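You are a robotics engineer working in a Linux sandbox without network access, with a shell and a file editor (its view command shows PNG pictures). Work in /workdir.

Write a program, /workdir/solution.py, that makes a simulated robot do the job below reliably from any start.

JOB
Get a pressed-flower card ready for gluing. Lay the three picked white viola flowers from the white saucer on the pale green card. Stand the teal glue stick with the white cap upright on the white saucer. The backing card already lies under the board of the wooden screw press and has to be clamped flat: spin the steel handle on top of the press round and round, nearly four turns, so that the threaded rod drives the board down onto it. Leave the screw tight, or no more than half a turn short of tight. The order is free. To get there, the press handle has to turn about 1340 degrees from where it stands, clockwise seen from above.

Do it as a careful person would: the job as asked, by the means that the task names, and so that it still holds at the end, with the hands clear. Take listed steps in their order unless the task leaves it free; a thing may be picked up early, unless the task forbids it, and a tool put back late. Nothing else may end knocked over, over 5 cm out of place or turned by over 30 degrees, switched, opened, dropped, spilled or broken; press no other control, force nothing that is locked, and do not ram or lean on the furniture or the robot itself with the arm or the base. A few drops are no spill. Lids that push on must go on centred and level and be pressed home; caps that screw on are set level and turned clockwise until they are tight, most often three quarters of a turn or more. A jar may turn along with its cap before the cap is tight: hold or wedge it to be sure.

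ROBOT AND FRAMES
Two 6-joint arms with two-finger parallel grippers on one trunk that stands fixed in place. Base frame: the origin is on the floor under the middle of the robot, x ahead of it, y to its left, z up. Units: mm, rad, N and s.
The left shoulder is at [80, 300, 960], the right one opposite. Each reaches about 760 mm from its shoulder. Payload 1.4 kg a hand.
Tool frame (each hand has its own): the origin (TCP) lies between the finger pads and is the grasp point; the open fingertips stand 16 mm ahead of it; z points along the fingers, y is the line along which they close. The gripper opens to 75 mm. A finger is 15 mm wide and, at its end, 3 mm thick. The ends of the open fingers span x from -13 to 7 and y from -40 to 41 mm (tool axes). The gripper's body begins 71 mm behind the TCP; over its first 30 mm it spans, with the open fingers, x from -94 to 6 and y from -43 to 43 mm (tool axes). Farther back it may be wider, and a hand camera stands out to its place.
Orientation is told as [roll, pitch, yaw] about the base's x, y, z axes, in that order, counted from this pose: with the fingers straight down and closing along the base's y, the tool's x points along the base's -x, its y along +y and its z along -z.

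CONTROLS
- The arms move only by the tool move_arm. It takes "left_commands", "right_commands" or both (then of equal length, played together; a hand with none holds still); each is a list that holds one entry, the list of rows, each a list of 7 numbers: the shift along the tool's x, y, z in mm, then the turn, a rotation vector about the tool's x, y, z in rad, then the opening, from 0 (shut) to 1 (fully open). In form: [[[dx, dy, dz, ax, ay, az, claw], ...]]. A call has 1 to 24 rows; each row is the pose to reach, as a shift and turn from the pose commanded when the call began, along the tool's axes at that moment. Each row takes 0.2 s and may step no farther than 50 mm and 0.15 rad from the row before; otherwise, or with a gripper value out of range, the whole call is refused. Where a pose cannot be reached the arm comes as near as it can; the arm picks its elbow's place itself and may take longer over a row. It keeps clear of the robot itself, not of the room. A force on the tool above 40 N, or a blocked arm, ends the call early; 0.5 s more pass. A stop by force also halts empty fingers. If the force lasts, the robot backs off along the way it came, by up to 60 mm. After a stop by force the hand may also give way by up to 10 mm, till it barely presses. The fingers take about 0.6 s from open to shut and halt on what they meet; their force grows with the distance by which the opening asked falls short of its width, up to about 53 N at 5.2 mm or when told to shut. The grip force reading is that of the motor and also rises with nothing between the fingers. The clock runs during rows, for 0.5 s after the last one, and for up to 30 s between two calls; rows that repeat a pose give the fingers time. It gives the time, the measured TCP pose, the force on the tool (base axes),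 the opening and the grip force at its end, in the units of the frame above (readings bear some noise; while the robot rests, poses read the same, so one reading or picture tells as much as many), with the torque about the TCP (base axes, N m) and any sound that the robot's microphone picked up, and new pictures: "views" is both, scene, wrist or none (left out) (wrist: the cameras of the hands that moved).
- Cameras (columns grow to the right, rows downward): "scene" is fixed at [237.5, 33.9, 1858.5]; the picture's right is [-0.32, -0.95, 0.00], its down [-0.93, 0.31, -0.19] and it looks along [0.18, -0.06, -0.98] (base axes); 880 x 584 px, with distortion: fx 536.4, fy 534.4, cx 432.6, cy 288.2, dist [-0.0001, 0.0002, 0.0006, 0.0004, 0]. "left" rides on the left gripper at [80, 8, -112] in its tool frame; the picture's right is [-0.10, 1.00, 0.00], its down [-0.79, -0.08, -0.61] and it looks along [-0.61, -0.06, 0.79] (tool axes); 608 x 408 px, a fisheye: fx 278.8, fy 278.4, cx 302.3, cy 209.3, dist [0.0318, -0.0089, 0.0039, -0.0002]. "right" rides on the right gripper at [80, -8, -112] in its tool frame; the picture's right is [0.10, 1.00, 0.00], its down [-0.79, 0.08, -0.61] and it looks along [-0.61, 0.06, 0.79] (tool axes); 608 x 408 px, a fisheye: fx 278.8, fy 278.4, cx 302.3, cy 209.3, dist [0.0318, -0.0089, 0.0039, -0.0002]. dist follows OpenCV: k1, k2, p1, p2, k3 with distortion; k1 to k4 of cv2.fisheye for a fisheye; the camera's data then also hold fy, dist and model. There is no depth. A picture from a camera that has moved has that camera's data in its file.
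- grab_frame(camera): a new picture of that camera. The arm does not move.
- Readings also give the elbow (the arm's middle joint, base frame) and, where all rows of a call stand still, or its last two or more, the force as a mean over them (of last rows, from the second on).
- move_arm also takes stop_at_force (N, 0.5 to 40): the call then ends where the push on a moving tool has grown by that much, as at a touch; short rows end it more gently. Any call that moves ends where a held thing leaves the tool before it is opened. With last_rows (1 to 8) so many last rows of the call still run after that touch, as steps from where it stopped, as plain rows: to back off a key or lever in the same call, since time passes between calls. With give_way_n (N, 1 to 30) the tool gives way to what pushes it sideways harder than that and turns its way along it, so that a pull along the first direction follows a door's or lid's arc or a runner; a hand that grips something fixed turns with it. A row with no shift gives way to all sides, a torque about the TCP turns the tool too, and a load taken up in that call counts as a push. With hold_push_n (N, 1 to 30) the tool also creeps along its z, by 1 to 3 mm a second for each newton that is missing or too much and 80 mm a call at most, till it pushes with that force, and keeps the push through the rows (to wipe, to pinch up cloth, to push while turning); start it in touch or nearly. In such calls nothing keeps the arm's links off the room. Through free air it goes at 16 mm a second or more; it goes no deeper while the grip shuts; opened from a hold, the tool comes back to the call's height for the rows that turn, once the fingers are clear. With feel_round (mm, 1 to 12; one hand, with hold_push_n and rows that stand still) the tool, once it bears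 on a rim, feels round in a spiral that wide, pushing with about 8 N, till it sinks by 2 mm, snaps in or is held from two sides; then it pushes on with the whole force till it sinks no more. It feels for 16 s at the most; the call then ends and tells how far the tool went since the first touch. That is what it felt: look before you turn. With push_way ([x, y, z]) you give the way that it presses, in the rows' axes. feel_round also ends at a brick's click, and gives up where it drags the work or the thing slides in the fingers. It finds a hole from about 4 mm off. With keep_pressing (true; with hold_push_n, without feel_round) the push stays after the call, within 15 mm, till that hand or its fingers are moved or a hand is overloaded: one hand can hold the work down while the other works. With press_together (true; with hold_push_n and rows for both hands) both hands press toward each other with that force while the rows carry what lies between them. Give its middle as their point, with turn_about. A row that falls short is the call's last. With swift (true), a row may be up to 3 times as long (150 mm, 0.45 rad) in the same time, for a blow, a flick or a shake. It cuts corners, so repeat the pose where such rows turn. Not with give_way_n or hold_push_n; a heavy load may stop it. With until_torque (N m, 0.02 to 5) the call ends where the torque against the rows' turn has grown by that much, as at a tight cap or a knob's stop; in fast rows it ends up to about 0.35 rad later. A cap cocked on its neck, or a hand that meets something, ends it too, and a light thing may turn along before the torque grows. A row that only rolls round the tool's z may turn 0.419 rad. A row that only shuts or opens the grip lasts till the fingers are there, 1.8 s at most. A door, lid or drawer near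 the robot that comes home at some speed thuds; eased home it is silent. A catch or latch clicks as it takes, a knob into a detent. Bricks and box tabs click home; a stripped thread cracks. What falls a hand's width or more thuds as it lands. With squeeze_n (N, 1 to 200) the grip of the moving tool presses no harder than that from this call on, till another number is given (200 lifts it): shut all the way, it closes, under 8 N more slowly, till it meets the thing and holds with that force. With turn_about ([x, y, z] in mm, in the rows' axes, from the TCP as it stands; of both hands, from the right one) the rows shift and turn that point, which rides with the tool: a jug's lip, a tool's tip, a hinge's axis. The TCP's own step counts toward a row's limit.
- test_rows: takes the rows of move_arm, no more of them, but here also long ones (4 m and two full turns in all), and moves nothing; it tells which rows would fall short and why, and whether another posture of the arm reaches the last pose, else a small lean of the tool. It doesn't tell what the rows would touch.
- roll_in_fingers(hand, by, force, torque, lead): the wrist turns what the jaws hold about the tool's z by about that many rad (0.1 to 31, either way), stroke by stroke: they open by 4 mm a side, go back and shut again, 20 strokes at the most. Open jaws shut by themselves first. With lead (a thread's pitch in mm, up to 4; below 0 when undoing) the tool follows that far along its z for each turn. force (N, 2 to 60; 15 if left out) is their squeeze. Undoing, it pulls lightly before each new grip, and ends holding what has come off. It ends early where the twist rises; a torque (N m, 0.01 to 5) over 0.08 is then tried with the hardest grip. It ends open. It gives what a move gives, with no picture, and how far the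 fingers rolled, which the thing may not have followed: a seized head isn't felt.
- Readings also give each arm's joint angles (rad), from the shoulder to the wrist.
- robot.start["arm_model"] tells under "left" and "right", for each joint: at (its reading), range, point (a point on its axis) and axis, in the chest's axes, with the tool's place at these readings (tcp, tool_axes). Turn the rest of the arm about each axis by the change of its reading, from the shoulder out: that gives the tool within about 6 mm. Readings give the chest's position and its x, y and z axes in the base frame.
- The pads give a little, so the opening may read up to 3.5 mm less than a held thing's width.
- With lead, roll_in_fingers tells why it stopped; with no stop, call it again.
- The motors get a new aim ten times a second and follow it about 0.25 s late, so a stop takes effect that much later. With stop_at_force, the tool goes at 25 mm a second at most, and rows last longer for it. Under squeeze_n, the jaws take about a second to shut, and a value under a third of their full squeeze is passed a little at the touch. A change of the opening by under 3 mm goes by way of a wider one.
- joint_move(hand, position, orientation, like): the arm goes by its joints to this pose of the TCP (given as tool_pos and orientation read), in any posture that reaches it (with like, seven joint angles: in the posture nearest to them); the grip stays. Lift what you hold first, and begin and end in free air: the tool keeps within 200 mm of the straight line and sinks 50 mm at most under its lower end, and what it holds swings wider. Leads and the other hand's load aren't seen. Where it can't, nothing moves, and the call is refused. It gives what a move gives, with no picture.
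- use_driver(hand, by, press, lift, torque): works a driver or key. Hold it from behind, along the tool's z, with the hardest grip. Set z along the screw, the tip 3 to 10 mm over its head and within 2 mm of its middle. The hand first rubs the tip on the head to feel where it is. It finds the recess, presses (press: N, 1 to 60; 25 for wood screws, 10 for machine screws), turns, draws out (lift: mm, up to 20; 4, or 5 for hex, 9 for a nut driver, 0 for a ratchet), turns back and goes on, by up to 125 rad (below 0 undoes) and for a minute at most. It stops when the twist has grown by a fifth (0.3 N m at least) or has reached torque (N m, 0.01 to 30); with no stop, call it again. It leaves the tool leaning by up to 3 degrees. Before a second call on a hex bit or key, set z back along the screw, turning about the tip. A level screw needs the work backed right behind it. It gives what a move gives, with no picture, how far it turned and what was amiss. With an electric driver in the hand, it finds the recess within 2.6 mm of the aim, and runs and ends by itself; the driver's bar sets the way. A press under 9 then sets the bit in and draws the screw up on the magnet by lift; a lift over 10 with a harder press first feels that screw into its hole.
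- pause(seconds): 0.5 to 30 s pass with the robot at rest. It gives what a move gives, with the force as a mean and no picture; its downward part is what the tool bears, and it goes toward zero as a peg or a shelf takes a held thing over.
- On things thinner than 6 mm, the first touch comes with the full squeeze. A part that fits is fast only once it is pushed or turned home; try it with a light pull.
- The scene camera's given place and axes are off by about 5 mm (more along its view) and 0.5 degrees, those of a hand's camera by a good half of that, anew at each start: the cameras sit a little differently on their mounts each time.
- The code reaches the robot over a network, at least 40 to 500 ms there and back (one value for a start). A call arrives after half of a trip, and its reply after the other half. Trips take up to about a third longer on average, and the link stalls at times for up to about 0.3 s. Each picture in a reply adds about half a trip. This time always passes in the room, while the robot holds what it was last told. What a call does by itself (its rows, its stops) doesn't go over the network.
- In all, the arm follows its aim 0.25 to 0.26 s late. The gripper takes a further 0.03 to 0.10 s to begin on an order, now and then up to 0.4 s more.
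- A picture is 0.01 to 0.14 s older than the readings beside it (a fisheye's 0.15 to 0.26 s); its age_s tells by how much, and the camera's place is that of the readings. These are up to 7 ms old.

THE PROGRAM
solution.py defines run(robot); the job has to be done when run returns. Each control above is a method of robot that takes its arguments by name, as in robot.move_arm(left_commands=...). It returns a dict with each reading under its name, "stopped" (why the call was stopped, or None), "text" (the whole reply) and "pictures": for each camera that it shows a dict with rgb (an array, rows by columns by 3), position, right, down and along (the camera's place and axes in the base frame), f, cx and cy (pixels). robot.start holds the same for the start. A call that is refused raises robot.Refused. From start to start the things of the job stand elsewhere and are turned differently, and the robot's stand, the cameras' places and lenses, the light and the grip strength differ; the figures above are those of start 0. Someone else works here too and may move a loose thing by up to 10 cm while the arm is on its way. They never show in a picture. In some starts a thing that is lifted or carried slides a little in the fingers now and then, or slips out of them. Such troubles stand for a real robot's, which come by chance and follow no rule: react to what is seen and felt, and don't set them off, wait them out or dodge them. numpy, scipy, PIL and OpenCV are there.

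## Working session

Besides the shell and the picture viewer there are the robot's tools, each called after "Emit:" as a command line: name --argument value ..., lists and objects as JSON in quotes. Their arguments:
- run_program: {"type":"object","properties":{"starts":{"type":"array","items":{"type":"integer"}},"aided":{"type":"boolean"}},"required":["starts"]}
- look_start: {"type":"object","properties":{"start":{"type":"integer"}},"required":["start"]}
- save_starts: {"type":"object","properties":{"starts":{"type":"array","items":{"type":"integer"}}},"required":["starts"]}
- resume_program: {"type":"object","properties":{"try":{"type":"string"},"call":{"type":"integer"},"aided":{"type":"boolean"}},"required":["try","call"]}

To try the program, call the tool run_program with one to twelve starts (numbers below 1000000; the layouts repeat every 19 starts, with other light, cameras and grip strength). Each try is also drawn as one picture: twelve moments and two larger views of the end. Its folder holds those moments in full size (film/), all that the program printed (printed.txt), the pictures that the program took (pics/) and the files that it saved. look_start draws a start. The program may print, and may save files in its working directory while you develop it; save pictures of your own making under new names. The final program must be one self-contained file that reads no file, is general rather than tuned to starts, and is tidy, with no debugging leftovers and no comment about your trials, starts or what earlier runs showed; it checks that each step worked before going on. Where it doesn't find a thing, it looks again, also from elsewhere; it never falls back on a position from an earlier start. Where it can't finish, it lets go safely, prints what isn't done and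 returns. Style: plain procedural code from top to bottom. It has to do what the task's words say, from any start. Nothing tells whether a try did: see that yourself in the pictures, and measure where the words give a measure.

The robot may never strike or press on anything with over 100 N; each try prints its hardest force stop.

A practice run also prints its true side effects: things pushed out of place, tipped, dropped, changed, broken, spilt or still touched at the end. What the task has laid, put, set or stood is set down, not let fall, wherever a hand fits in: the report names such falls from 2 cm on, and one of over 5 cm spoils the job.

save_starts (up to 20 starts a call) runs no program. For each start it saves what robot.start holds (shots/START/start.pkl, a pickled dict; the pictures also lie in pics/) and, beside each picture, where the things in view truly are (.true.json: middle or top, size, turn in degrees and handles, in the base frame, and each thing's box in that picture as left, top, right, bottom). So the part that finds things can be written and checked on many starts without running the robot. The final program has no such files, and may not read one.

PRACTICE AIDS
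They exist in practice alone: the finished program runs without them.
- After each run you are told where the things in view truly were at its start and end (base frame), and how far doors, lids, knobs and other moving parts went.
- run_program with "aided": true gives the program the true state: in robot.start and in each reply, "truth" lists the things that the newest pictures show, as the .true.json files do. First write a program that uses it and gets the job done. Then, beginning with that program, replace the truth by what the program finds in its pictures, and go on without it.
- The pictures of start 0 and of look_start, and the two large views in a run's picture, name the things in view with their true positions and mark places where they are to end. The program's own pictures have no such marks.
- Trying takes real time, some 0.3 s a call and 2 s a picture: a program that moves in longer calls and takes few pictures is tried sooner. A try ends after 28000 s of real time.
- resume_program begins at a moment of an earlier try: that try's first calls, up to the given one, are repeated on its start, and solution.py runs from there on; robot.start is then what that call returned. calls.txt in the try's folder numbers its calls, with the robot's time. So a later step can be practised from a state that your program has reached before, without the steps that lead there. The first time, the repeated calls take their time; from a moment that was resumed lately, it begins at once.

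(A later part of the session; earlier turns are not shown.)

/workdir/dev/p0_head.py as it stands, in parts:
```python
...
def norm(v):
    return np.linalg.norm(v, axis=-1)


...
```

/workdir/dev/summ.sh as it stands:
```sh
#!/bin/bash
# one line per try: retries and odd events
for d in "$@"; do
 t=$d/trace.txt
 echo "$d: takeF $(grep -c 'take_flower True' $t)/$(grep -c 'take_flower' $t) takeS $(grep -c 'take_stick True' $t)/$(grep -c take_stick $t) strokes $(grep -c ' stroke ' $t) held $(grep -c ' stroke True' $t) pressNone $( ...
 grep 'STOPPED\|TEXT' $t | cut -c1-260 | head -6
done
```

Emit:
run_program --starts '[2090,2091,2092,2093,2094,2095,2096,2097,2098,2101,2104,2107]'

```text
start 2090: the program ran to its end; ended at 401 s after 248 calls; force stops 0; side effects: none; picture: runs/020_start2090/film.png
truly, at the start (base frame, mm): picked viola flower middle [336.0, 202.0, 769.0], turned 135.0 degrees; green mount board top [450.0, 47.0, 761.0], turned -47.0 degrees; picked viola flower middle [343.0, 159.0, 769.0], turned 135.0 degrees; picked viola flower middle [378.0, 194.0, 769.0], turned 135.0 degrees; glue stick middle [311.0, 42.0, 802.0], turned 135.0 degrees; saucer middle [354.0, 184.0, 770.0], turned 135.0 degrees; press handle middle [613.0, -103.0, 981.0], turned to 1080.0 degrees (shut 0.0, open 2520.0); pencil with a grey lead middle [383.0, 424.0, 833.0], turned -87.0 degrees; pencil with a brown lead middle [369.0, 425.0, 834.0], turned -121.0 degrees; eight-b graphite pencil middle [351.0, 434.0, 842.0], turned -95.0 degrees; pencil with a green lead middle [416.0, 440.0, 838.0], turned 18.0 degrees; charcoal pencil middle [344.0, 440.0, 847.0], turned 57.0 degrees; pencil with a violet lead middle [425.0, 456.0, 842.0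], turned -23.0 degrees; pencil with a slate grey lead middle [345.0, 453.0, 844.0], turned -122.0 degrees; pencil with a yellow lead middle [361.0, 447.0, 821.0], turned -99.0 degrees; four-b graphite pencil middle [337.0, 453.0, 844.0], turned -159.0 degrees
truly, at the end (base frame, mm): picked viola flower middle [435.0, 21.0, 764.0], turned -124.0 degrees; green mount board top [435.0, 52.0, 761.0], turned -47.0 degrees; picked viola flower middle [398.0, 64.0, 764.0], turned -154.0 degrees; picked viola flower middle [446.0, 66.0, 764.0], turned 79.0 degrees; glue stick middle [355.0, 186.0, 808.0], turned 159.0 degrees; saucer middle [353.0, 185.0, 770.0], turned 136.0 degrees; press handle middle [609.0, -111.0, 942.0], turned to 2485.2 degrees (shut 0.0, open 2520.0); glue stick cap middle [355.0, 186.0, 847.0], turned 159.0 degrees; charcoal pencil middle [344.0, 440.0, 847.0], turned 57.0 degrees; pencil with a grey lead middle [383.0, 424.0, 833.0], turned -87.0 degrees; pencil with a brown lead middle [369.0, 425.0, 834.0], turned -121.0 degrees; eight-b graphite pencil middle [351.0, 434.0, 842.0], turned -95.0 degrees; pencil with a green lead middle [416.0, 440.0, 838.0], turned 18.0 degrees; pencil with a violet lead middle [425.0, 456.0, 842.0], turned -23.0 degrees; four-b graphite pencil middle [337.0, 453.0, 844.0], turned -159.0 degrees; pencil with a sky blue lead middle [428.0, 464.0, 843.0], turned -4.0 degrees
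truly, parts that move: press handle turns from 0 (shut) to 2520 (open) degrees: 1080 at the start, 1080 to 2485.2 on the way, 2485.2 at the end; press platen slides from 0 (shut) to 70 (open) mm: 30 at the start, 30 to 69 on the way, 69 at the end
The press handle has been turned by 1405 degrees.

start 2091: the program ran to its end; ended at 431 s after 246 calls; force stops 0; side effects: none; picture: runs/020_start2091/film.png
truly, at the start (base frame, mm): picked viola flower middle [407.0, 202.0, 769.0], turned 135.0 degrees; green mount board top [512.0, -14.0, 761.0], turned -132.0 degrees; picked viola flower middle [414.0, 159.0, 769.0], turned 135.0 degrees; picked viola flower middle [449.0, 194.0, 769.0], turned 135.0 degrees; glue stick middle [382.0, 42.0, 802.0], turned 135.0 degrees; saucer middle [424.0, 184.0, 770.0], turned 135.0 degrees; press handle middle [683.0, -103.0, 981.0], turned to 1080.0 degrees (shut 0.0, open 2520.0); pencil with a brown lead middle [440.0, 425.0, 834.0], turned -121.0 degrees; eight-b graphite pencil middle [422.0, 434.0, 842.0], turned -95.0 degrees; charcoal pencil middle [414.0, 440.0, 847.0], turned 57.0 degrees; pencil with a grey lead middle [453.0, 424.0, 833.0], turned -87.0 degrees; four-b graphite pencil middle [408.0, 453.0, 844.0], turned -159.0 degrees; pencil with a slate grey lead middle [416.0, 453.0, 844.0], turned -122.0 degrees; ebony graphite pencil middle [405.0, 461.0, 850.0], turned -171.0 degrees; pencil with a yellow lead middle [432.0, 447.0, 821.0], turned -99.0 degrees; two-b graphite pencil middle [405.0, 469.0, 847.0], turned 1.0 degrees
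truly, at the end (base frame, mm): picked viola flower middle [500.0, 3.0, 764.0], turned -161.0 degrees; green mount board top [511.0, -8.0, 761.0], turned -132.0 degrees; picked viola flower middle [524.0, 31.0, 764.0], turned -164.0 degrees; picked viola flower middle [467.0, -27.0, 764.0], turned 51.0 degrees; glue stick middle [428.0, 184.0, 808.0], turned 157.0 degrees; saucer middle [424.0, 184.0, 770.0], turned 135.0 degrees; press handle middle [680.0, -111.0, 942.0], turned to 2485.3 degrees (shut 0.0, open 2520.0); glue stick cap middle [428.0, 184.0, 847.0], turned 157.0 degrees; charcoal pencil middle [414.0, 440.0, 847.0], turned 57.0 degrees; eight-b graphite pencil middle [422.0, 434.0, 842.0], turned -95.0 degrees; pencil with a brown lead middle [440.0, 425.0, 834.0], turned -121.0 degrees; pencil with a grey lead middle [453.0, 424.0, 833.0], turned -87.0 degrees; four-b graphite pencil middle [408.0, 453.0, 844.0], turned -159.0 degrees; pencil with a slate grey lead middle [416.0, 453.0, 844.0], turned -122.0 degrees; ebony graphite pencil middle [405.0, 461.0, 850.0], turned -171.0 degrees; pencil with a green lead middle [487.0, 440.0, 838.0], turned 18.0 degrees
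truly, parts that move: press handle turns from 0 (shut) to 2520 (open) degrees: 1080 at the start, 1080 to 2485.3 on the way, 2485.3 at the end; press platen slides from 0 (shut) to 70 (open) mm: 30 at the start, 30 to 69 on the way, 69 at the end
The press handle has been turned by 1405 degrees.

start 2092: the program ran to its end; ended at 398 s after 243 calls; force stops 0; side effects: none; picture: runs/020_start2092/film.png
truly, at the start (base frame, mm): picked viola flower middle [371.0, 237.0, 769.0], turned 135.0 degrees; green mount board top [511.0, 122.0, 761.0], turned -141.0 degrees; picked viola flower middle [378.0, 194.0, 769.0], turned 135.0 degrees; picked viola flower middle [414.0, 230.0, 769.0], turned 135.0 degrees; glue stick middle [346.0, 78.0, 802.0], turned 135.0 degrees; saucer middle [389.0, 219.0, 770.0], turned 135.0 degrees; press handle middle [648.0, -68.0, 981.0], turned to 1080.0 degrees (shut 0.0, open 2520.0); pencil with a brown lead middle [404.0, 461.0, 834.0], turned -121.0 degrees; pencil with a grey lead middle [418.0, 460.0, 833.0], turned -87.0 degrees; eight-b graphite pencil middle [387.0, 469.0, 842.0], turned -95.0 degrees; charcoal pencil middle [379.0, 476.0, 847.0], turned 57.0 degrees; pencil with a green lead middle [452.0, 475.0, 838.0], turned 18.0 degrees; four-b graphite pencil middle [372.0, 488.0, 844.0], turned -159.0 degrees; pencil with a slate grey lead middle [380.0, 489.0, 844.0], turned -122.0 degrees; pencil with a yellow lead middle [397.0, 483.0, 821.0], turned -99.0 degrees; ebony graphite pencil middle [370.0, 496.0, 850.0], turned -171.0 degrees
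truly, at the end (base frame, mm): picked viola flower middle [520.0, 112.0, 764.0], turned -157.0 degrees; green mount board top [510.0, 125.0, 761.0], turned -141.0 degrees; picked viola flower middle [527.0, 167.0, 764.0], turned -132.0 degrees; picked viola flower middle [462.0, 112.0, 764.0], turned 86.0 degrees; glue stick middle [395.0, 221.0, 808.0], turned 159.0 degrees; saucer middle [392.0, 221.0, 770.0], turned 137.0 degrees; press handle middle [644.0, -75.0, 942.0], turned to 2486.1 degrees (shut 0.0, open 2520.0); glue stick cap middle [395.0, 221.0, 847.0], turned 159.0 degrees; charcoal pencil middle [379.0, 476.0, 847.0], turned 57.0 degrees; pencil with a brown lead middle [404.0, 461.0, 834.0], turned -121.0 degrees; pencil with a grey lead middle [418.0, 460.0, 833.0], turned -87.0 degrees; eight-b graphite pencil middle [387.0, 469.0, 842.0], turned -95.0 degrees; pencil with a green lead middle [452.0, 475.0, 838.0], turned 18.0 degrees; four-b graphite pencil middle [372.0, 488.0, 844.0], turned -159.0 degrees; pencil with a slate grey lead middle [380.0, 489.0, 844.0], turned -122.0 degrees; ebony graphite pencil middle [370.0, 496.0, 850.0], turned -171.0 degrees
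truly, parts that move: press handle turns from 0 (shut) to 2520 (open) degrees: 1080 at the start, 1080 to 2486.1 on the way, 2486.1 at the end; press platen slides from 0 (shut) to 70 (open) mm: 30 at the start, 30 to 69.1 on the way, 69.1 at the end
The press handle has been turned by 1404 degrees.

start 2093: the program ran to its end; ended at 369 s after 242 calls; force stops 0; side effects: none; picture: runs/020_start2093/film.png
truly, at the start (base frame, mm): picked viola flower middle [336.0, 202.0, 769.0], turned 135.0 degrees; green mount board top [464.0, 45.0, 761.0], turned 122.0 degrees; picked viola flower middle [343.0, 159.0, 769.0], turned 135.0 degrees; picked viola flower middle [378.0, 194.0, 769.0], turned 135.0 degrees; glue stick middle [311.0, 42.0, 802.0], turned 135.0 degrees; saucer middle [354.0, 184.0, 770.0], turned 135.0 degrees; press handle middle [613.0, -103.0, 981.0], turned to 1080.0 degrees (shut 0.0, open 2520.0); pencil with a grey lead middle [383.0, 424.0, 833.0], turned -87.0 degrees; pencil with a brown lead middle [369.0, 425.0, 834.0], turned -121.0 degrees; eight-b graphite pencil middle [351.0, 434.0, 842.0], turned -95.0 degrees; pencil with a green lead middle [416.0, 440.0, 838.0], turned 18.0 degrees; charcoal pencil middle [344.0, 440.0, 847.0], turned 57.0 degrees; pencil with a violet lead middle [425.0, 456.0, 842.0], turned -23.0 degrees; pencil with a slate grey lead middle [345.0, 453.0, 844.0], turned -122.0 degrees; pencil with a yellow lead middle [361.0, 447.0, 821.0], turned -99.0 degrees; four-b graphite pencil middle [337.0, 453.0, 844.0], turned -159.0 degrees
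truly, at the end (base frame, mm): picked viola flower middle [423.0, 71.0, 764.0], turned 78.0 degrees; green mount board top [463.0, 48.0, 761.0], turned 122.0 degrees; picked viola flower middle [455.0, 91.0, 764.0], turned -157.0 degrees; picked viola flower middle [441.0, 40.0, 764.0], turned 68.0 degrees; glue stick middle [354.0, 186.0, 808.0], turned 158.0 degrees; saucer middle [353.0, 185.0, 770.0], turned 136.0 degrees; press handle middle [609.0, -111.0, 942.0], turned to 2485.6 degrees (shut 0.0, open 2520.0); glue stick cap middle [354.0, 186.0, 847.0], turned 158.0 degrees; pencil with a grey lead middle [383.0, 424.0, 833.0], turned -87.0 degrees; charcoal pencil middle [344.0, 440.0, 847.0], turned 57.0 degrees; pencil with a brown lead middle [369.0, 425.0, 834.0], turned -121.0 degrees; eight-b graphite pencil middle [351.0, 434.0, 842.0], turned -95.0 degrees; pencil with a green lead middle [416.0, 440.0, 838.0], turned 18.0 degrees; pencil with a violet lead middle [425.0, 456.0, 842.0], turned -23.0 degrees; pencil with a slate grey lead middle [345.0, 453.0, 844.0], turned -122.0 degrees; four-b graphite pencil middle [337.0, 453.0, 844.0], turned -159.0 degrees
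truly, parts that move: press handle turns from 0 (shut) to 2520 (open) degrees: 1080 at the start, 1080 to 2485.6 on the way, 2485.6 at the end; press platen slides from 0 (shut) to 70 (open) mm: 32.4 at the start, 32.4 to 69 on the way, 69 at the end
The press handle has been turned by 1405 degrees.

start 2094: the program ran to its end; ended at 490 s after 251 calls; force stops 0; side effects: none; picture: runs/020_start2094/film.png
truly, at the start (base frame, mm): picked viola flower middle [336.0, 202.0, 769.0], turned 135.0 degrees; green mount board top [518.0, 88.0, 761.0], turned -157.0 degrees; picked viola flower middle [343.0, 159.0, 769.0], turned 135.0 degrees; picked viola flower middle [378.0, 194.0, 769.0], turned 135.0 degrees; glue stick middle [311.0, 42.0, 802.0], turned 135.0 degrees; saucer middle [354.0, 184.0, 770.0], turned 135.0 degrees; press handle middle [613.0, -103.0, 981.0], turned to 1080.0 degrees (shut 0.0, open 2520.0); pencil with a grey lead middle [383.0, 424.0, 833.0], turned -87.0 degrees; pencil with a brown lead middle [369.0, 425.0, 834.0], turned -121.0 degrees; eight-b graphite pencil middle [351.0, 434.0, 842.0], turned -95.0 degrees; pencil with a green lead middle [416.0, 440.0, 838.0], turned 18.0 degrees; charcoal pencil middle [344.0, 440.0, 847.0], turned 57.0 degrees; pencil with a violet lead middle [425.0, 456.0, 842.0], turned -23.0 degrees; pencil with a slate grey lead middle [345.0, 453.0, 844.0], turned -122.0 degrees; four-b graphite pencil middle [337.0, 453.0, 844.0], turned -159.0 degrees; pencil with a yellow lead middle [361.0, 447.0, 821.0], turned -99.0 degrees
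truly, at the end (base frame, mm): picked viola flower middle [521.0, 74.0, 764.0], turned 143.0 degrees; green mount board top [517.0, 91.0, 761.0], turned -157.0 degrees; picked viola flower middle [549.0, 124.0, 764.0], turned -139.0 degrees; picked viola flower middle [467.0, 91.0, 764.0], turned 85.0 degrees; glue stick middle [357.0, 184.0, 808.0], turned 160.0 degrees; saucer middle [355.0, 183.0, 770.0], turned 136.0 degrees; press handle middle [609.0, -111.0, 942.0], turned to 2485.6 degrees (shut 0.0, open 2520.0); glue stick cap middle [357.0, 184.0, 847.0], turned 160.0 degrees; charcoal pencil middle [344.0, 440.0, 847.0], turned 57.0 degrees; pencil with a grey lead middle [383.0, 424.0, 833.0], turned -87.0 degrees; pencil with a brown lead middle [369.0, 425.0, 834.0], turned -121.0 degrees; eight-b graphite pencil middle [351.0, 434.0, 842.0], turned -95.0 degrees; pencil with a green lead middle [416.0, 440.0, 838.0], turned 18.0 degrees; pencil with a slate grey lead middle [345.0, 453.0, 844.0], turned -122.0 degrees; pencil with a violet lead middle [425.0, 456.0, 842.0], turned -23.0 degrees; four-b graphite pencil middle [337.0, 453.0, 844.0], turned -159.0 degrees
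truly, parts that move: press handle turns from 0 (shut) to 2520 (open) degrees: 1080 at the start, 1080 to 2485.6 on the way, 2485.6 at the end; press platen slides from 0 (shut) to 70 (open) mm: 30 at the start, 30 to 69 on the way, 69 at the end
The press handle has been turned by 1406 degrees.

start 2095: the program ran to its end; ended at 402 s after 240 calls; force stops 0; side effects: none; picture: runs/020_start2095/film.png
truly, at the start (base frame, mm): picked viola flower middle [301.0, 166.0, 769.0], turned 135.0 degrees; green mount board top [460.0, 6.0, 761.0], turned -136.0 degrees; picked viola flower middle [308.0, 124.0, 769.0], turned 135.0 degrees; picked viola flower middle [343.0, 159.0, 769.0], turned 135.0 degrees; glue stick middle [276.0, 7.0, 802.0], turned 135.0 degrees; saucer middle [318.0, 148.0, 770.0], turned 135.0 degrees; press handle middle [577.0, -139.0, 981.0], turned to 1080.0 degrees (shut 0.0, open 2520.0); pencil with a grey lead middle [347.0, 389.0, 833.0], turned -87.0 degrees; pencil with a green lead middle [381.0, 405.0, 838.0], turned 18.0 degrees; pencil with a brown lead middle [334.0, 390.0, 834.0], turned -121.0 degrees; pencil with a violet lead middle [390.0, 421.0, 842.0], turned -23.0 degrees; eight-b graphite pencil middle [316.0, 398.0, 842.0], turned -95.0 degrees; pencil with a sky blue lead middle [392.0, 429.0, 843.0], turned -4.0 degrees; charcoal pencil middle [308.0, 405.0, 847.0], turned 57.0 degrees; pencil with a yellow lead middle [326.0, 412.0, 821.0], turned -99.0 degrees; pencil with a light blue lead middle [379.0, 439.0, 827.0], turned 32.0 degrees
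truly, at the end (base frame, mm): picked viola flower middle [447.0, 25.0, 764.0], turned -155.0 degrees; green mount board top [459.0, 13.0, 761.0], turned -136.0 degrees; picked viola flower middle [476.0, 52.0, 764.0], turned -127.0 degrees; picked viola flower middle [419.0, -1.0, 764.0], turned 8.0 degrees; glue stick middle [318.0, 152.0, 808.0], turned 156.0 degrees; saucer middle [317.0, 150.0, 770.0], turned 135.0 degrees; press handle middle [573.0, -146.0, 942.0], turned to 2485.3 degrees (shut 0.0, open 2520.0); pencil with a green lead middle [381.0, 405.0, 838.0], turned 18.0 degrees; pencil with a grey lead middle [347.0, 389.0, 833.0], turned -87.0 degrees; pencil with a brown lead middle [334.0, 390.0, 834.0], turned -121.0 degrees; pencil with a violet lead middle [390.0, 421.0, 842.0], turned -23.0 degrees; charcoal pencil middle [308.0, 405.0, 847.0], turned 57.0 degrees; eight-b graphite pencil middle [316.0, 398.0, 842.0], turned -95.0 degrees; pencil with a sky blue lead middle [392.0, 429.0, 843.0], turned -4.0 degrees; pencil with a slate grey lead middle [310.0, 418.0, 844.0], turned -122.0 degrees; four-b graphite pencil middle [302.0, 417.0, 844.0], turned -159.0 degrees
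truly, parts that move: press handle turns from 0 (shut) to 2520 (open) degrees: 1080 at the start, 1080 to 2485.3 on the way, 2485.3 at the end; press platen slides from 0 (shut) to 70 (open) mm: 32.6 at the start, 32.6 to 69 on the way, 69 at the end
The press handle has been turned by 1404 degrees.

start 2096: the program ran to its end; ended at 438 s after 243 calls; force stops 0; side effects: none; picture: runs/020_start2096/film.png
truly, at the start (base frame, mm): picked viola flower middle [336.0, 202.0, 769.0], turned 135.0 degrees; green mount board top [480.0, 64.0, 761.0], turned 134.0 degrees; picked viola flower middle [343.0, 159.0, 769.0], turned 135.0 degrees; picked viola flower middle [378.0, 194.0, 769.0], turned 135.0 degrees; glue stick middle [311.0, 42.0, 802.0], turned 135.0 degrees; saucer middle [354.0, 184.0, 770.0], turned 135.0 degrees; press handle middle [613.0, -103.0, 981.0], turned to 1080.0 degrees (shut 0.0, open 2520.0); pencil with a grey lead middle [383.0, 424.0, 833.0], turned -87.0 degrees; pencil with a brown lead middle [369.0, 425.0, 834.0], turned -121.0 degrees; eight-b graphite pencil middle [351.0, 434.0, 842.0], turned -95.0 degrees; pencil with a green lead middle [416.0, 440.0, 838.0], turned 18.0 degrees; charcoal pencil middle [344.0, 440.0, 847.0], turned 57.0 degrees; pencil with a violet lead middle [425.0, 456.0, 842.0], turned -23.0 degrees; pencil with a yellow lead middle [361.0, 447.0, 821.0], turned -99.0 degrees; pencil with a slate grey lead middle [345.0, 453.0, 844.0], turned -122.0 degrees; four-b graphite pencil middle [337.0, 453.0, 844.0], turned -159.0 degrees
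truly, at the end (base frame, mm): picked viola flower middle [435.0, 80.0, 764.0], turned 89.0 degrees; green mount board top [478.0, 66.0, 761.0], turned 134.0 degrees; picked viola flower middle [466.0, 106.0, 764.0], turned -138.0 degrees; picked viola flower middle [462.0, 54.0, 764.0], turned 62.0 degrees; glue stick middle [357.0, 185.0, 808.0], turned 161.0 degrees; saucer middle [355.0, 185.0, 770.0], turned 136.0 degrees; press handle middle [609.0, -111.0, 942.0], turned to 2485.1 degrees (shut 0.0, open 2520.0); glue stick cap middle [357.0, 185.0, 847.0], turned 161.0 degrees; charcoal pencil middle [344.0, 440.0, 847.0], turned 57.0 degrees; pencil with a grey lead middle [383.0, 424.0, 833.0], turned -87.0 degrees; pencil with a brown lead middle [369.0, 425.0, 834.0], turned -121.0 degrees; eight-b graphite pencil middle [351.0, 434.0, 842.0], turned -95.0 degrees; pencil with a green lead middle [416.0, 440.0, 838.0], turned 18.0 degrees; pencil with a violet lead middle [425.0, 456.0, 842.0], turned -23.0 degrees; pencil with a slate grey lead middle [345.0, 453.0, 844.0], turned -122.0 degrees; four-b graphite pencil middle [337.0, 453.0, 844.0], turned -159.0 degrees
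truly, parts that move: press handle turns from 0 (shut) to 2520 (open) degrees: 1080 at the start, 1080 to 2485.1 on the way, 2485.1 at the end; press platen slides from 0 (shut) to 70 (open) mm: 30 at the start, 30 to 69 on the way, 69 at the end
The press handle has been turned by 1404 degrees.

start 2097: the program ran to its end; ended at 385 s after 255 calls; force stops 0; side effects: none; picture: runs/020_start2097/film.png
truly, at the start (base frame, mm): picked viola flower middle [407.0, 202.0, 769.0], turned 135.0 degrees; green mount board top [521.0, 26.0, 761.0], turned -164.0 degrees; picked viola flower middle [414.0, 159.0, 769.0], turned 135.0 degrees; picked viola flower middle [449.0, 194.0, 769.0], turned 135.0 degrees; glue stick middle [382.0, 42.0, 802.0], turned 135.0 degrees; saucer middle [424.0, 184.0, 770.0], turned 135.0 degrees; press handle middle [683.0, -103.0, 981.0], turned to 1080.0 degrees (shut 0.0, open 2520.0); charcoal pencil middle [414.0, 440.0, 847.0], turned 57.0 degrees; eight-b graphite pencil middle [422.0, 434.0, 842.0], turned -95.0 degrees; pencil with a brown lead middle [440.0, 425.0, 834.0], turned -121.0 degrees; pencil with a grey lead middle [453.0, 424.0, 833.0], turned -87.0 degrees; four-b graphite pencil middle [408.0, 453.0, 844.0], turned -159.0 degrees; pencil with a slate grey lead middle [416.0, 453.0, 844.0], turned -122.0 degrees; ebony graphite pencil middle [405.0, 461.0, 850.0], turned -171.0 degrees; pencil with a yellow lead middle [432.0, 447.0, 821.0], turned -99.0 degrees; two-b graphite pencil middle [405.0, 469.0, 847.0], turned 1.0 degrees
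truly, at the end (base frame, mm): picked viola flower middle [555.0, 60.0, 764.0], turned 156.0 degrees; green mount board top [523.0, 30.0, 761.0], turned -163.0 degrees; picked viola flower middle [533.0, 7.0, 764.0], turned -166.0 degrees; picked viola flower middle [473.0, 34.0, 764.0], turned 78.0 degrees; glue stick middle [431.0, 185.0, 808.0], turned 156.0 degrees; saucer middle [427.0, 184.0, 770.0], turned 135.0 degrees; press handle middle [680.0, -110.0, 942.0], turned to 2486.7 degrees (shut 0.0, open 2520.0); glue stick cap middle [431.0, 185.0, 847.0], turned 156.0 degrees; charcoal pencil middle [414.0, 440.0, 847.0], turned 57.0 degrees; eight-b graphite pencil middle [422.0, 434.0, 842.0], turned -95.0 degrees; pencil with a brown lead middle [440.0, 425.0, 834.0], turned -121.0 degrees; pencil with a grey lead middle [453.0, 424.0, 833.0], turned -87.0 degrees; four-b graphite pencil middle [408.0, 453.0, 844.0], turned -159.0 degrees; pencil with a slate grey lead middle [416.0, 453.0, 844.0], turned -122.0 degrees; ebony graphite pencil middle [405.0, 461.0, 850.0], turned -171.0 degrees; pencil with a green lead middle [487.0, 440.0, 838.0], turned 18.0 degrees
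truly, parts that move: press handle turns from 0 (shut) to 2520 (open) degrees: 1080 at the start, 1080 to 2486.7 on the way, 2486.7 at the end; press platen slides from 0 (shut) to 70 (open) mm: 30 at the start, 30 to 69.1 on the way, 69.1 at the end
The press handle has been turned by 1406 degrees.

start 2098: the program ran to its end; ended at 407 s after 251 calls; force stops 0; side effects: none; picture: runs/020_start2098/film.png
truly, at the start (base frame, mm): picked viola flower middle [301.0, 166.0, 769.0], turned 135.0 degrees; green mount board top [381.0, -50.0, 761.0], turned -118.0 degrees; picked viola flower middle [308.0, 124.0, 769.0], turned 135.0 degrees; picked viola flower middle [343.0, 159.0, 769.0], turned 135.0 degrees; glue stick middle [276.0, 7.0, 802.0], turned 135.0 degrees; saucer middle [318.0, 148.0, 770.0], turned 135.0 degrees; press handle middle [577.0, -139.0, 981.0], turned to 1080.0 degrees (shut 0.0, open 2520.0); pencil with a green lead middle [381.0, 405.0, 838.0], turned 18.0 degrees; pencil with a grey lead middle [347.0, 389.0, 833.0], turned -87.0 degrees; pencil with a brown lead middle [334.0, 390.0, 834.0], turned -121.0 degrees; pencil with a violet lead middle [390.0, 421.0, 842.0], turned -23.0 degrees; eight-b graphite pencil middle [316.0, 398.0, 842.0], turned -95.0 degrees; pencil with a sky blue lead middle [392.0, 429.0, 843.0], turned -4.0 degrees; charcoal pencil middle [308.0, 405.0, 847.0], turned 57.0 degrees; pencil with a light blue lead middle [379.0, 439.0, 827.0], turned 32.0 degrees; pencil with a yellow lead middle [326.0, 412.0, 821.0], turned -99.0 degrees
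truly, at the end (base frame, mm): picked viola flower middle [394.0, -53.0, 764.0], turned 67.0 degrees; green mount board top [381.0, -48.0, 761.0], turned -118.0 degrees; picked viola flower middle [348.0, -78.0, 764.0], turned 163.0 degrees; picked viola flower middle [376.0, 0.0, 764.0], turned 66.0 degrees; glue stick middle [323.0, 152.0, 808.0], turned 159.0 degrees; saucer middle [322.0, 149.0, 770.0], turned 138.0 degrees; press handle middle [573.0, -146.0, 942.0], turned to 2485.8 degrees (shut 0.0, open 2520.0); pencil with a green lead middle [381.0, 405.0, 838.0], turned 18.0 degrees; pencil with a grey lead middle [347.0, 389.0, 833.0], turned -87.0 degrees; pencil with a brown lead middle [334.0, 390.0, 834.0], turned -121.0 degrees; charcoal pencil middle [308.0, 405.0, 847.0], turned 57.0 degrees; pencil with a violet lead middle [390.0, 421.0, 842.0], turned -23.0 degrees; eight-b graphite pencil middle [316.0, 398.0, 842.0], turned -95.0 degrees; pencil with a sky blue lead middle [392.0, 429.0, 843.0], turned -4.0 degrees; pencil with a slate grey lead middle [310.0, 418.0, 844.0], turned -122.0 degrees; glue stick cap middle [323.0, 152.0, 847.0], turned 159.0 degrees
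truly, parts that move: press handle turns from 0 (shut) to 2520 (open) degrees: 1080 at the start, 1080 to 2485.8 on the way, 2485.8 at the end; press platen slides from 0 (shut) to 70 (open) mm: 32.5 at the start, 32.5 to 69 on the way, 69 at the end
The press handle has been turned by 1405 degrees.

start 2101: the program ran to its end; ended at 378 s after 249 calls; force stops 0; side effects: none; picture: runs/020_start2101/film.png
truly, at the start (base frame, mm): picked viola flower middle [371.0, 237.0, 769.0], turned 135.0 degrees; green mount board top [545.0, 103.0, 761.0], turned -132.0 degrees; picked viola flower middle [378.0, 194.0, 769.0], turned 135.0 degrees; picked viola flower middle [414.0, 230.0, 769.0], turned 135.0 degrees; glue stick middle [346.0, 78.0, 802.0], turned 135.0 degrees; saucer middle [389.0, 219.0, 770.0], turned 135.0 degrees; press handle middle [648.0, -68.0, 981.0], turned to 1080.0 degrees (shut 0.0, open 2520.0); pencil with a brown lead middle [404.0, 461.0, 834.0], turned -121.0 degrees; pencil with a grey lead middle [418.0, 460.0, 833.0], turned -87.0 degrees; eight-b graphite pencil middle [387.0, 469.0, 842.0], turned -95.0 degrees; charcoal pencil middle [379.0, 476.0, 847.0], turned 57.0 degrees; pencil with a green lead middle [452.0, 475.0, 838.0], turned 18.0 degrees; four-b graphite pencil middle [372.0, 488.0, 844.0], turned -159.0 degrees; pencil with a slate grey lead middle [380.0, 489.0, 844.0], turned -122.0 degrees; pencil with a yellow lead middle [397.0, 483.0, 821.0], turned -99.0 degrees; ebony graphite pencil middle [370.0, 496.0, 850.0], turned -171.0 degrees
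truly, at the end (base frame, mm): picked viola flower middle [529.0, 119.0, 764.0], turned -158.0 degrees; green mount board top [543.0, 109.0, 761.0], turned -133.0 degrees; picked viola flower middle [506.0, 88.0, 764.0], turned -81.0 degrees; picked viola flower middle [549.0, 151.0, 764.0], turned 97.0 degrees; glue stick middle [391.0, 218.0, 808.0], turned 158.0 degrees; saucer middle [389.0, 219.0, 770.0], turned 136.0 degrees; press handle middle [644.0, -75.0, 942.0], turned to 2485.1 degrees (shut 0.0, open 2520.0); glue stick cap middle [391.0, 218.0, 847.0], turned 158.0 degrees; charcoal pencil middle [379.0, 476.0, 847.0], turned 57.0 degrees; pencil with a brown lead middle [404.0, 461.0, 834.0], turned -121.0 degrees; pencil with a grey lead middle [418.0, 460.0, 833.0], turned -87.0 degrees; eight-b graphite pencil middle [387.0, 469.0, 842.0], turned -95.0 degrees; pencil with a green lead middle [452.0, 475.0, 838.0], turned 18.0 degrees; four-b graphite pencil middle [372.0, 488.0, 844.0], turned -159.0 degrees; pencil with a slate grey lead middle [380.0, 489.0, 844.0], turned -122.0 degrees; two-b graphite pencil middle [369.0, 504.0, 847.0], turned 1.0 degrees
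truly, parts that move: press handle turns from 0 (shut) to 2520 (open) degrees: 1080 at the start, 1080 to 2485.1 on the way, 2485.1 at the end; press platen slides from 0 (shut) to 70 (open) mm: 30 at the start, 30 to 69 on the way, 69 at the end
The press handle has been turned by 1406 degrees.

start 2104: the program ran to its end; ended at 386 s after 238 calls; force stops 0; side effects: none; picture: runs/020_start2104/film.png
truly, at the start (base frame, mm): picked viola flower middle [336.0, 272.0, 769.0], turned 135.0 degrees; green mount board top [513.0, 148.0, 761.0], turned 56.0 degrees; picked viola flower middle [343.0, 230.0, 769.0], turned 135.0 degrees; picked viola flower middle [378.0, 265.0, 769.0], turned 135.0 degrees; glue stick middle [311.0, 113.0, 802.0], turned 135.0 degrees; saucer middle [354.0, 255.0, 770.0], turned 135.0 degrees; press handle middle [613.0, -33.0, 981.0], turned to 1080.0 degrees (shut 0.0, open 2520.0); pencil with a grey lead middle [383.0, 495.0, 833.0], turned -87.0 degrees; pencil with a brown lead middle [369.0, 496.0, 834.0], turned -121.0 degrees; eight-b graphite pencil middle [351.0, 504.0, 842.0], turned -95.0 degrees; glue stick cap middle [311.0, 113.0, 841.0], turned 135.0 degrees; pencil with a green lead middle [416.0, 511.0, 838.0], turned 18.0 degrees; charcoal pencil middle [344.0, 511.0, 847.0], turned 57.0 degrees; pencil with a violet lead middle [425.0, 527.0, 842.0], turned -23.0 degrees; mount board card middle [513.0, 148.0, 761.0], turned 59.0 degrees; pencil with a yellow lead middle [361.0, 518.0, 821.0], turned -99.0 degrees
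truly, at the end (base frame, mm): picked viola flower middle [474.0, 123.0, 764.0], turned -154.0 degrees; green mount board top [513.0, 148.0, 761.0], turned 56.0 degrees; picked viola flower middle [554.0, 171.0, 764.0], turned -136.0 degrees; picked viola flower middle [492.0, 158.0, 764.0], turned 90.0 degrees; glue stick middle [357.0, 256.0, 808.0], turned 163.0 degrees; saucer middle [354.0, 255.0, 770.0], turned 137.0 degrees; press handle middle [609.0, -40.0, 942.0], turned to 2486.1 degrees (shut 0.0, open 2520.0); glue stick cap middle [357.0, 256.0, 847.0], turned 163.0 degrees; pencil with a grey lead middle [383.0, 495.0, 833.0], turned -87.0 degrees; pencil with a brown lead middle [369.0, 496.0, 834.0], turned -121.0 degrees; charcoal pencil middle [344.0, 511.0, 847.0], turned 57.0 degrees; eight-b graphite pencil middle [351.0, 504.0, 842.0], turned -95.0 degrees; pencil with a green lead middle [416.0, 511.0, 838.0], turned 18.0 degrees; pencil with a violet lead middle [425.0, 527.0, 842.0], turned -23.0 degrees; pencil with a slate grey lead middle [345.0, 524.0, 844.0], turned -122.0 degrees; four-b graphite pencil middle [337.0, 523.0, 844.0], turned -159.0 degrees
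truly, parts that move: press handle turns from 0 (shut) to 2520 (open) degrees: 1080 at the start, 1080 to 2486.1 on the way, 2486.1 at the end; press platen slides from 0 (shut) to 70 (open) mm: 30 at the start, 30 to 69.1 on the way, 69.1 at the end
The press handle has been turned by 1405 degrees.

start 2107: the program ran to its end; ended at 426 s after 254 calls; force stops 0; side effects: none; picture: runs/020_start2107/film.png
truly, at the start (base frame, mm): picked viola flower middle [336.0, 202.0, 769.0], turned 135.0 degrees; green mount board top [522.0, 100.0, 761.0], turned 133.0 degrees; picked viola flower middle [343.0, 159.0, 769.0], turned 135.0 degrees; picked viola flower middle [378.0, 194.0, 769.0], turned 135.0 degrees; glue stick middle [311.0, 42.0, 802.0], turned 135.0 degrees; saucer middle [354.0, 184.0, 770.0], turned 135.0 degrees; press handle middle [613.0, -103.0, 981.0], turned to 1080.0 degrees (shut 0.0, open 2520.0); pencil with a grey lead middle [383.0, 424.0, 833.0], turned -87.0 degrees; pencil with a brown lead middle [369.0, 425.0, 834.0], turned -121.0 degrees; eight-b graphite pencil middle [351.0, 434.0, 842.0], turned -95.0 degrees; pencil with a green lead middle [416.0, 440.0, 838.0], turned 18.0 degrees; charcoal pencil middle [344.0, 440.0, 847.0], turned 57.0 degrees; pencil with a violet lead middle [425.0, 456.0, 842.0], turned -23.0 degrees; pencil with a yellow lead middle [361.0, 447.0, 821.0], turned -99.0 degrees; pencil with a slate grey lead middle [345.0, 453.0, 844.0], turned -122.0 degrees; four-b graphite pencil middle [337.0, 453.0, 844.0], turned -159.0 degrees
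truly, at the end (base frame, mm): picked viola flower middle [564.0, 92.0, 764.0], turned 76.0 degrees; green mount board top [521.0, 103.0, 761.0], turned 133.0 degrees; picked viola flower middle [482.0, 117.0, 764.0], turned -133.0 degrees; picked viola flower middle [531.0, 117.0, 764.0], turned 90.0 degrees; glue stick middle [357.0, 183.0, 808.0], turned 158.0 degrees; saucer middle [354.0, 184.0, 770.0], turned 135.0 degrees; press handle middle [609.0, -111.0, 942.0], turned to 2485.5 degrees (shut 0.0, open 2520.0); glue stick cap middle [357.0, 183.0, 847.0], turned 158.0 degrees; pencil with a grey lead middle [383.0, 424.0, 833.0], turned -87.0 degrees; pencil with a brown lead middle [369.0, 425.0, 834.0], turned -121.0 degrees; eight-b graphite pencil middle [351.0, 434.0, 842.0], turned -95.0 degrees; pencil with a green lead middle [416.0, 440.0, 838.0], turned 18.0 degrees; pencil with a violet lead middle [425.0, 456.0, 842.0], turned -23.0 degrees; pencil with a sky blue lead middle [428.0, 464.0, 843.0], turned -4.0 degrees; pencil with a yellow lead middle [361.0, 447.0, 821.0], turned -99.0 degrees; pencil with a light blue lead middle [414.0, 474.0, 827.0], turned 32.0 degrees
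truly, parts that move: press handle turns from 0 (shut) to 2520 (open) degrees: 1080 at the start, 1080 to 2485.5 on the way, 2485.5 at the end; press platen slides from 0 (shut) to 70 (open) mm: 30 at the start, 30 to 69 on the way, 69 at the end
The press handle has been turned by 1405 degrees.
```

```bash
cd /workdir/dev && cat > chk.py <<'E'
import sys,numpy as np
# lines: start  card x y yaw  3x flower x y  stick x y z  saucer x y
for l in sys.stdin:
    v=np.array(l.split(),float)
    if not len(v): continue
    a=np.radians(v[3]); R=np.array([[np.cos(a),-np.sin(a)],[np.sin(a),np.cos(a)]]); F=v[4:10].reshape(3,2); L=(F-v[1:3])@R
    gap=min(np.linalg.norm(F[i]-F[i-1]) for i in range(3))
    print(int(v[0]),L.round().astype(int).tolist(),'edge margin %.0f'%(np.min([74,52.5]-np.abs(L))-15.5),'spacing %.0f'%gap,'stick off %.0f z %d'%(np.linalg.norm(v[10:12]-v[13:15]),v[12]))
E
python3 chk.py <<'E'
2090 435 52 -47 435 21 398 64 446 66 355 186 808 353 185
2091 511 -8 -132 500 3 524 31 467 -27 428 184 808 424 184
2092 510 125 -141 520 112 527 167 462 112 395 221 808 392 221
2093 463 48 122 423 71 455 91 441 40 354 186 808 353 185
2094 517 91 -157 521 74 549 124 467 91 357 184 808 355 183
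2095 459 13 -136 447 25 476 52 419 -1 318 152 808 317 150
2096 478 66 134 435 80 466 106 462 54 357 185 808 355 185
2097 523 30 -163 555 60 533 7 473 34 431 185 808 427 184
2098 381 -48 -118 394 -53 348 -78 376 0 323 152 808 322 149
2101 543 109 -133 529 119 506 88 549 151 391 218 808 389 219
2104 513 148 56 474 123 554 171 492 158 357 256 808 354 255
2107 521 103 133 564 92 482 117 531 117 357 183 808 354 184
E
cd ../runs && ../dev/summ.sh 020_* | cut -c1-140
```

```text
2090 [[23, -21], [-34, -19], [-3, 18]] edge margin 16 spacing 46 stick off 2 z 808
2091 [[-1, -16], [-38, -16], [44, -20]] edge margin 15 spacing 37 stick off 4 z 808
2092 [[0, 16], [-40, -22], [45, -20]] edge margin 13 spacing 55 stick off 3 z 808
2093 [[41, 22], [41, -16], [5, 23]] edge margin 14 spacing 36 stick off 1 z 808
2094 [[3, 17], [-42, -18], [46, -20]] edge margin 12 spacing 57 stick off 2 z 808
2095 [[0, -17], [-39, -16], [38, -18]] edge margin 19 spacing 38 stick off 2 z 808
2096 [[40, 21], [37, -19], [2, 20]] edge margin 16 spacing 37 stick off 2 z 808
2097 [[-39, -19], [-3, 25], [47, -18]] edge margin 12 spacing 57 stick off 4 z 808
2098 [[-2, 14], [42, -15], [-40, -27]] edge margin 10 spacing 52 stick off 3 z 808
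2101 [[2, -17], [41, -13], [-35, -24]] edge margin 13 spacing 38 stick off 2 z 808
2104 [[-43, 18], [42, -21], [-3, 23]] edge margin 14 spacing 39 stick off 3 z 808
2107 [[-37, -24], [37, 19], [3, -17]] edge margin 13 spacing 41 stick off 3 z 808
020_start2090: takeF 3/3 takeS 1/1 strokes 9 held 1 pressNone 0 saucerNone 8 cardNone 0 stop 0 text 0 | The press handle has been turned by 
020_start2091: takeF 3/3 takeS 1/1 strokes 9 held 1 pressNone 0 saucerNone 4 cardNone 0 stop 0 text 0 | The press handle has been turned by 
020_start2092: takeF 3/3 takeS 1/1 strokes 9 held 1 pressNone 0 saucerNone 9 cardNone 0 stop 0 text 0 | The press handle has been turned by 
020_start2093: takeF 3/3 takeS 1/1 strokes 9 held 1 pressNone 0 saucerNone 8 cardNone 0 stop 0 text 0 | The press handle has been turned by 
020_start2094: takeF 3/4 takeS 1/1 strokes 9 held 1 pressNone 0 saucerNone 8 cardNone 0 stop 0 text 0 | The press handle has been turned by 
020_start2095: takeF 3/3 takeS 1/1 strokes 9 held 1 pressNone 0 saucerNone 1 cardNone 0 stop 0 text 0 | The press handle has been turned by 
020_start2096: takeF 3/3 takeS 1/1 strokes 9 held 1 pressNone 0 saucerNone 10 cardNone 0 stop 0 text 0 | The press handle has been turned by
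020_start2097: takeF 3/3 takeS 1/1 strokes 9 held 1 pressNone 0 saucerNone 8 cardNone 0 stop 0 text 0 | The press handle has been turned by 
020_start2098: takeF 3/3 takeS 1/1 strokes 9 held 1 pressNone 0 saucerNone 4 cardNone 1 stop 0 text 1 | The press handle has been turned by 
 347.2 TEXT ['left hand out of reach, approached as far as the arm can: row 5 (row 5: joint 4 at its end (1 is at the shoulder); short by 7.
020_start2101: takeF 3/3 takeS 1/1 strokes 9 held 1 pressNone 0 saucerNone 6 cardNone 0 stop 0 text 0 | The press handle has been turned by 
020_start2104: takeF 3/3 takeS 1/1 strokes 9 held 1 pressNone 0 saucerNone 5 cardNone 0 stop 0 text 0 | The press handle has been turned by 
020_start2107: takeF 3/4 takeS 1/1 strokes 9 held 1 pressNone 0 saucerNone 9 cardNone 0 stop 0 text 0 | The press handle has been turned by 
```

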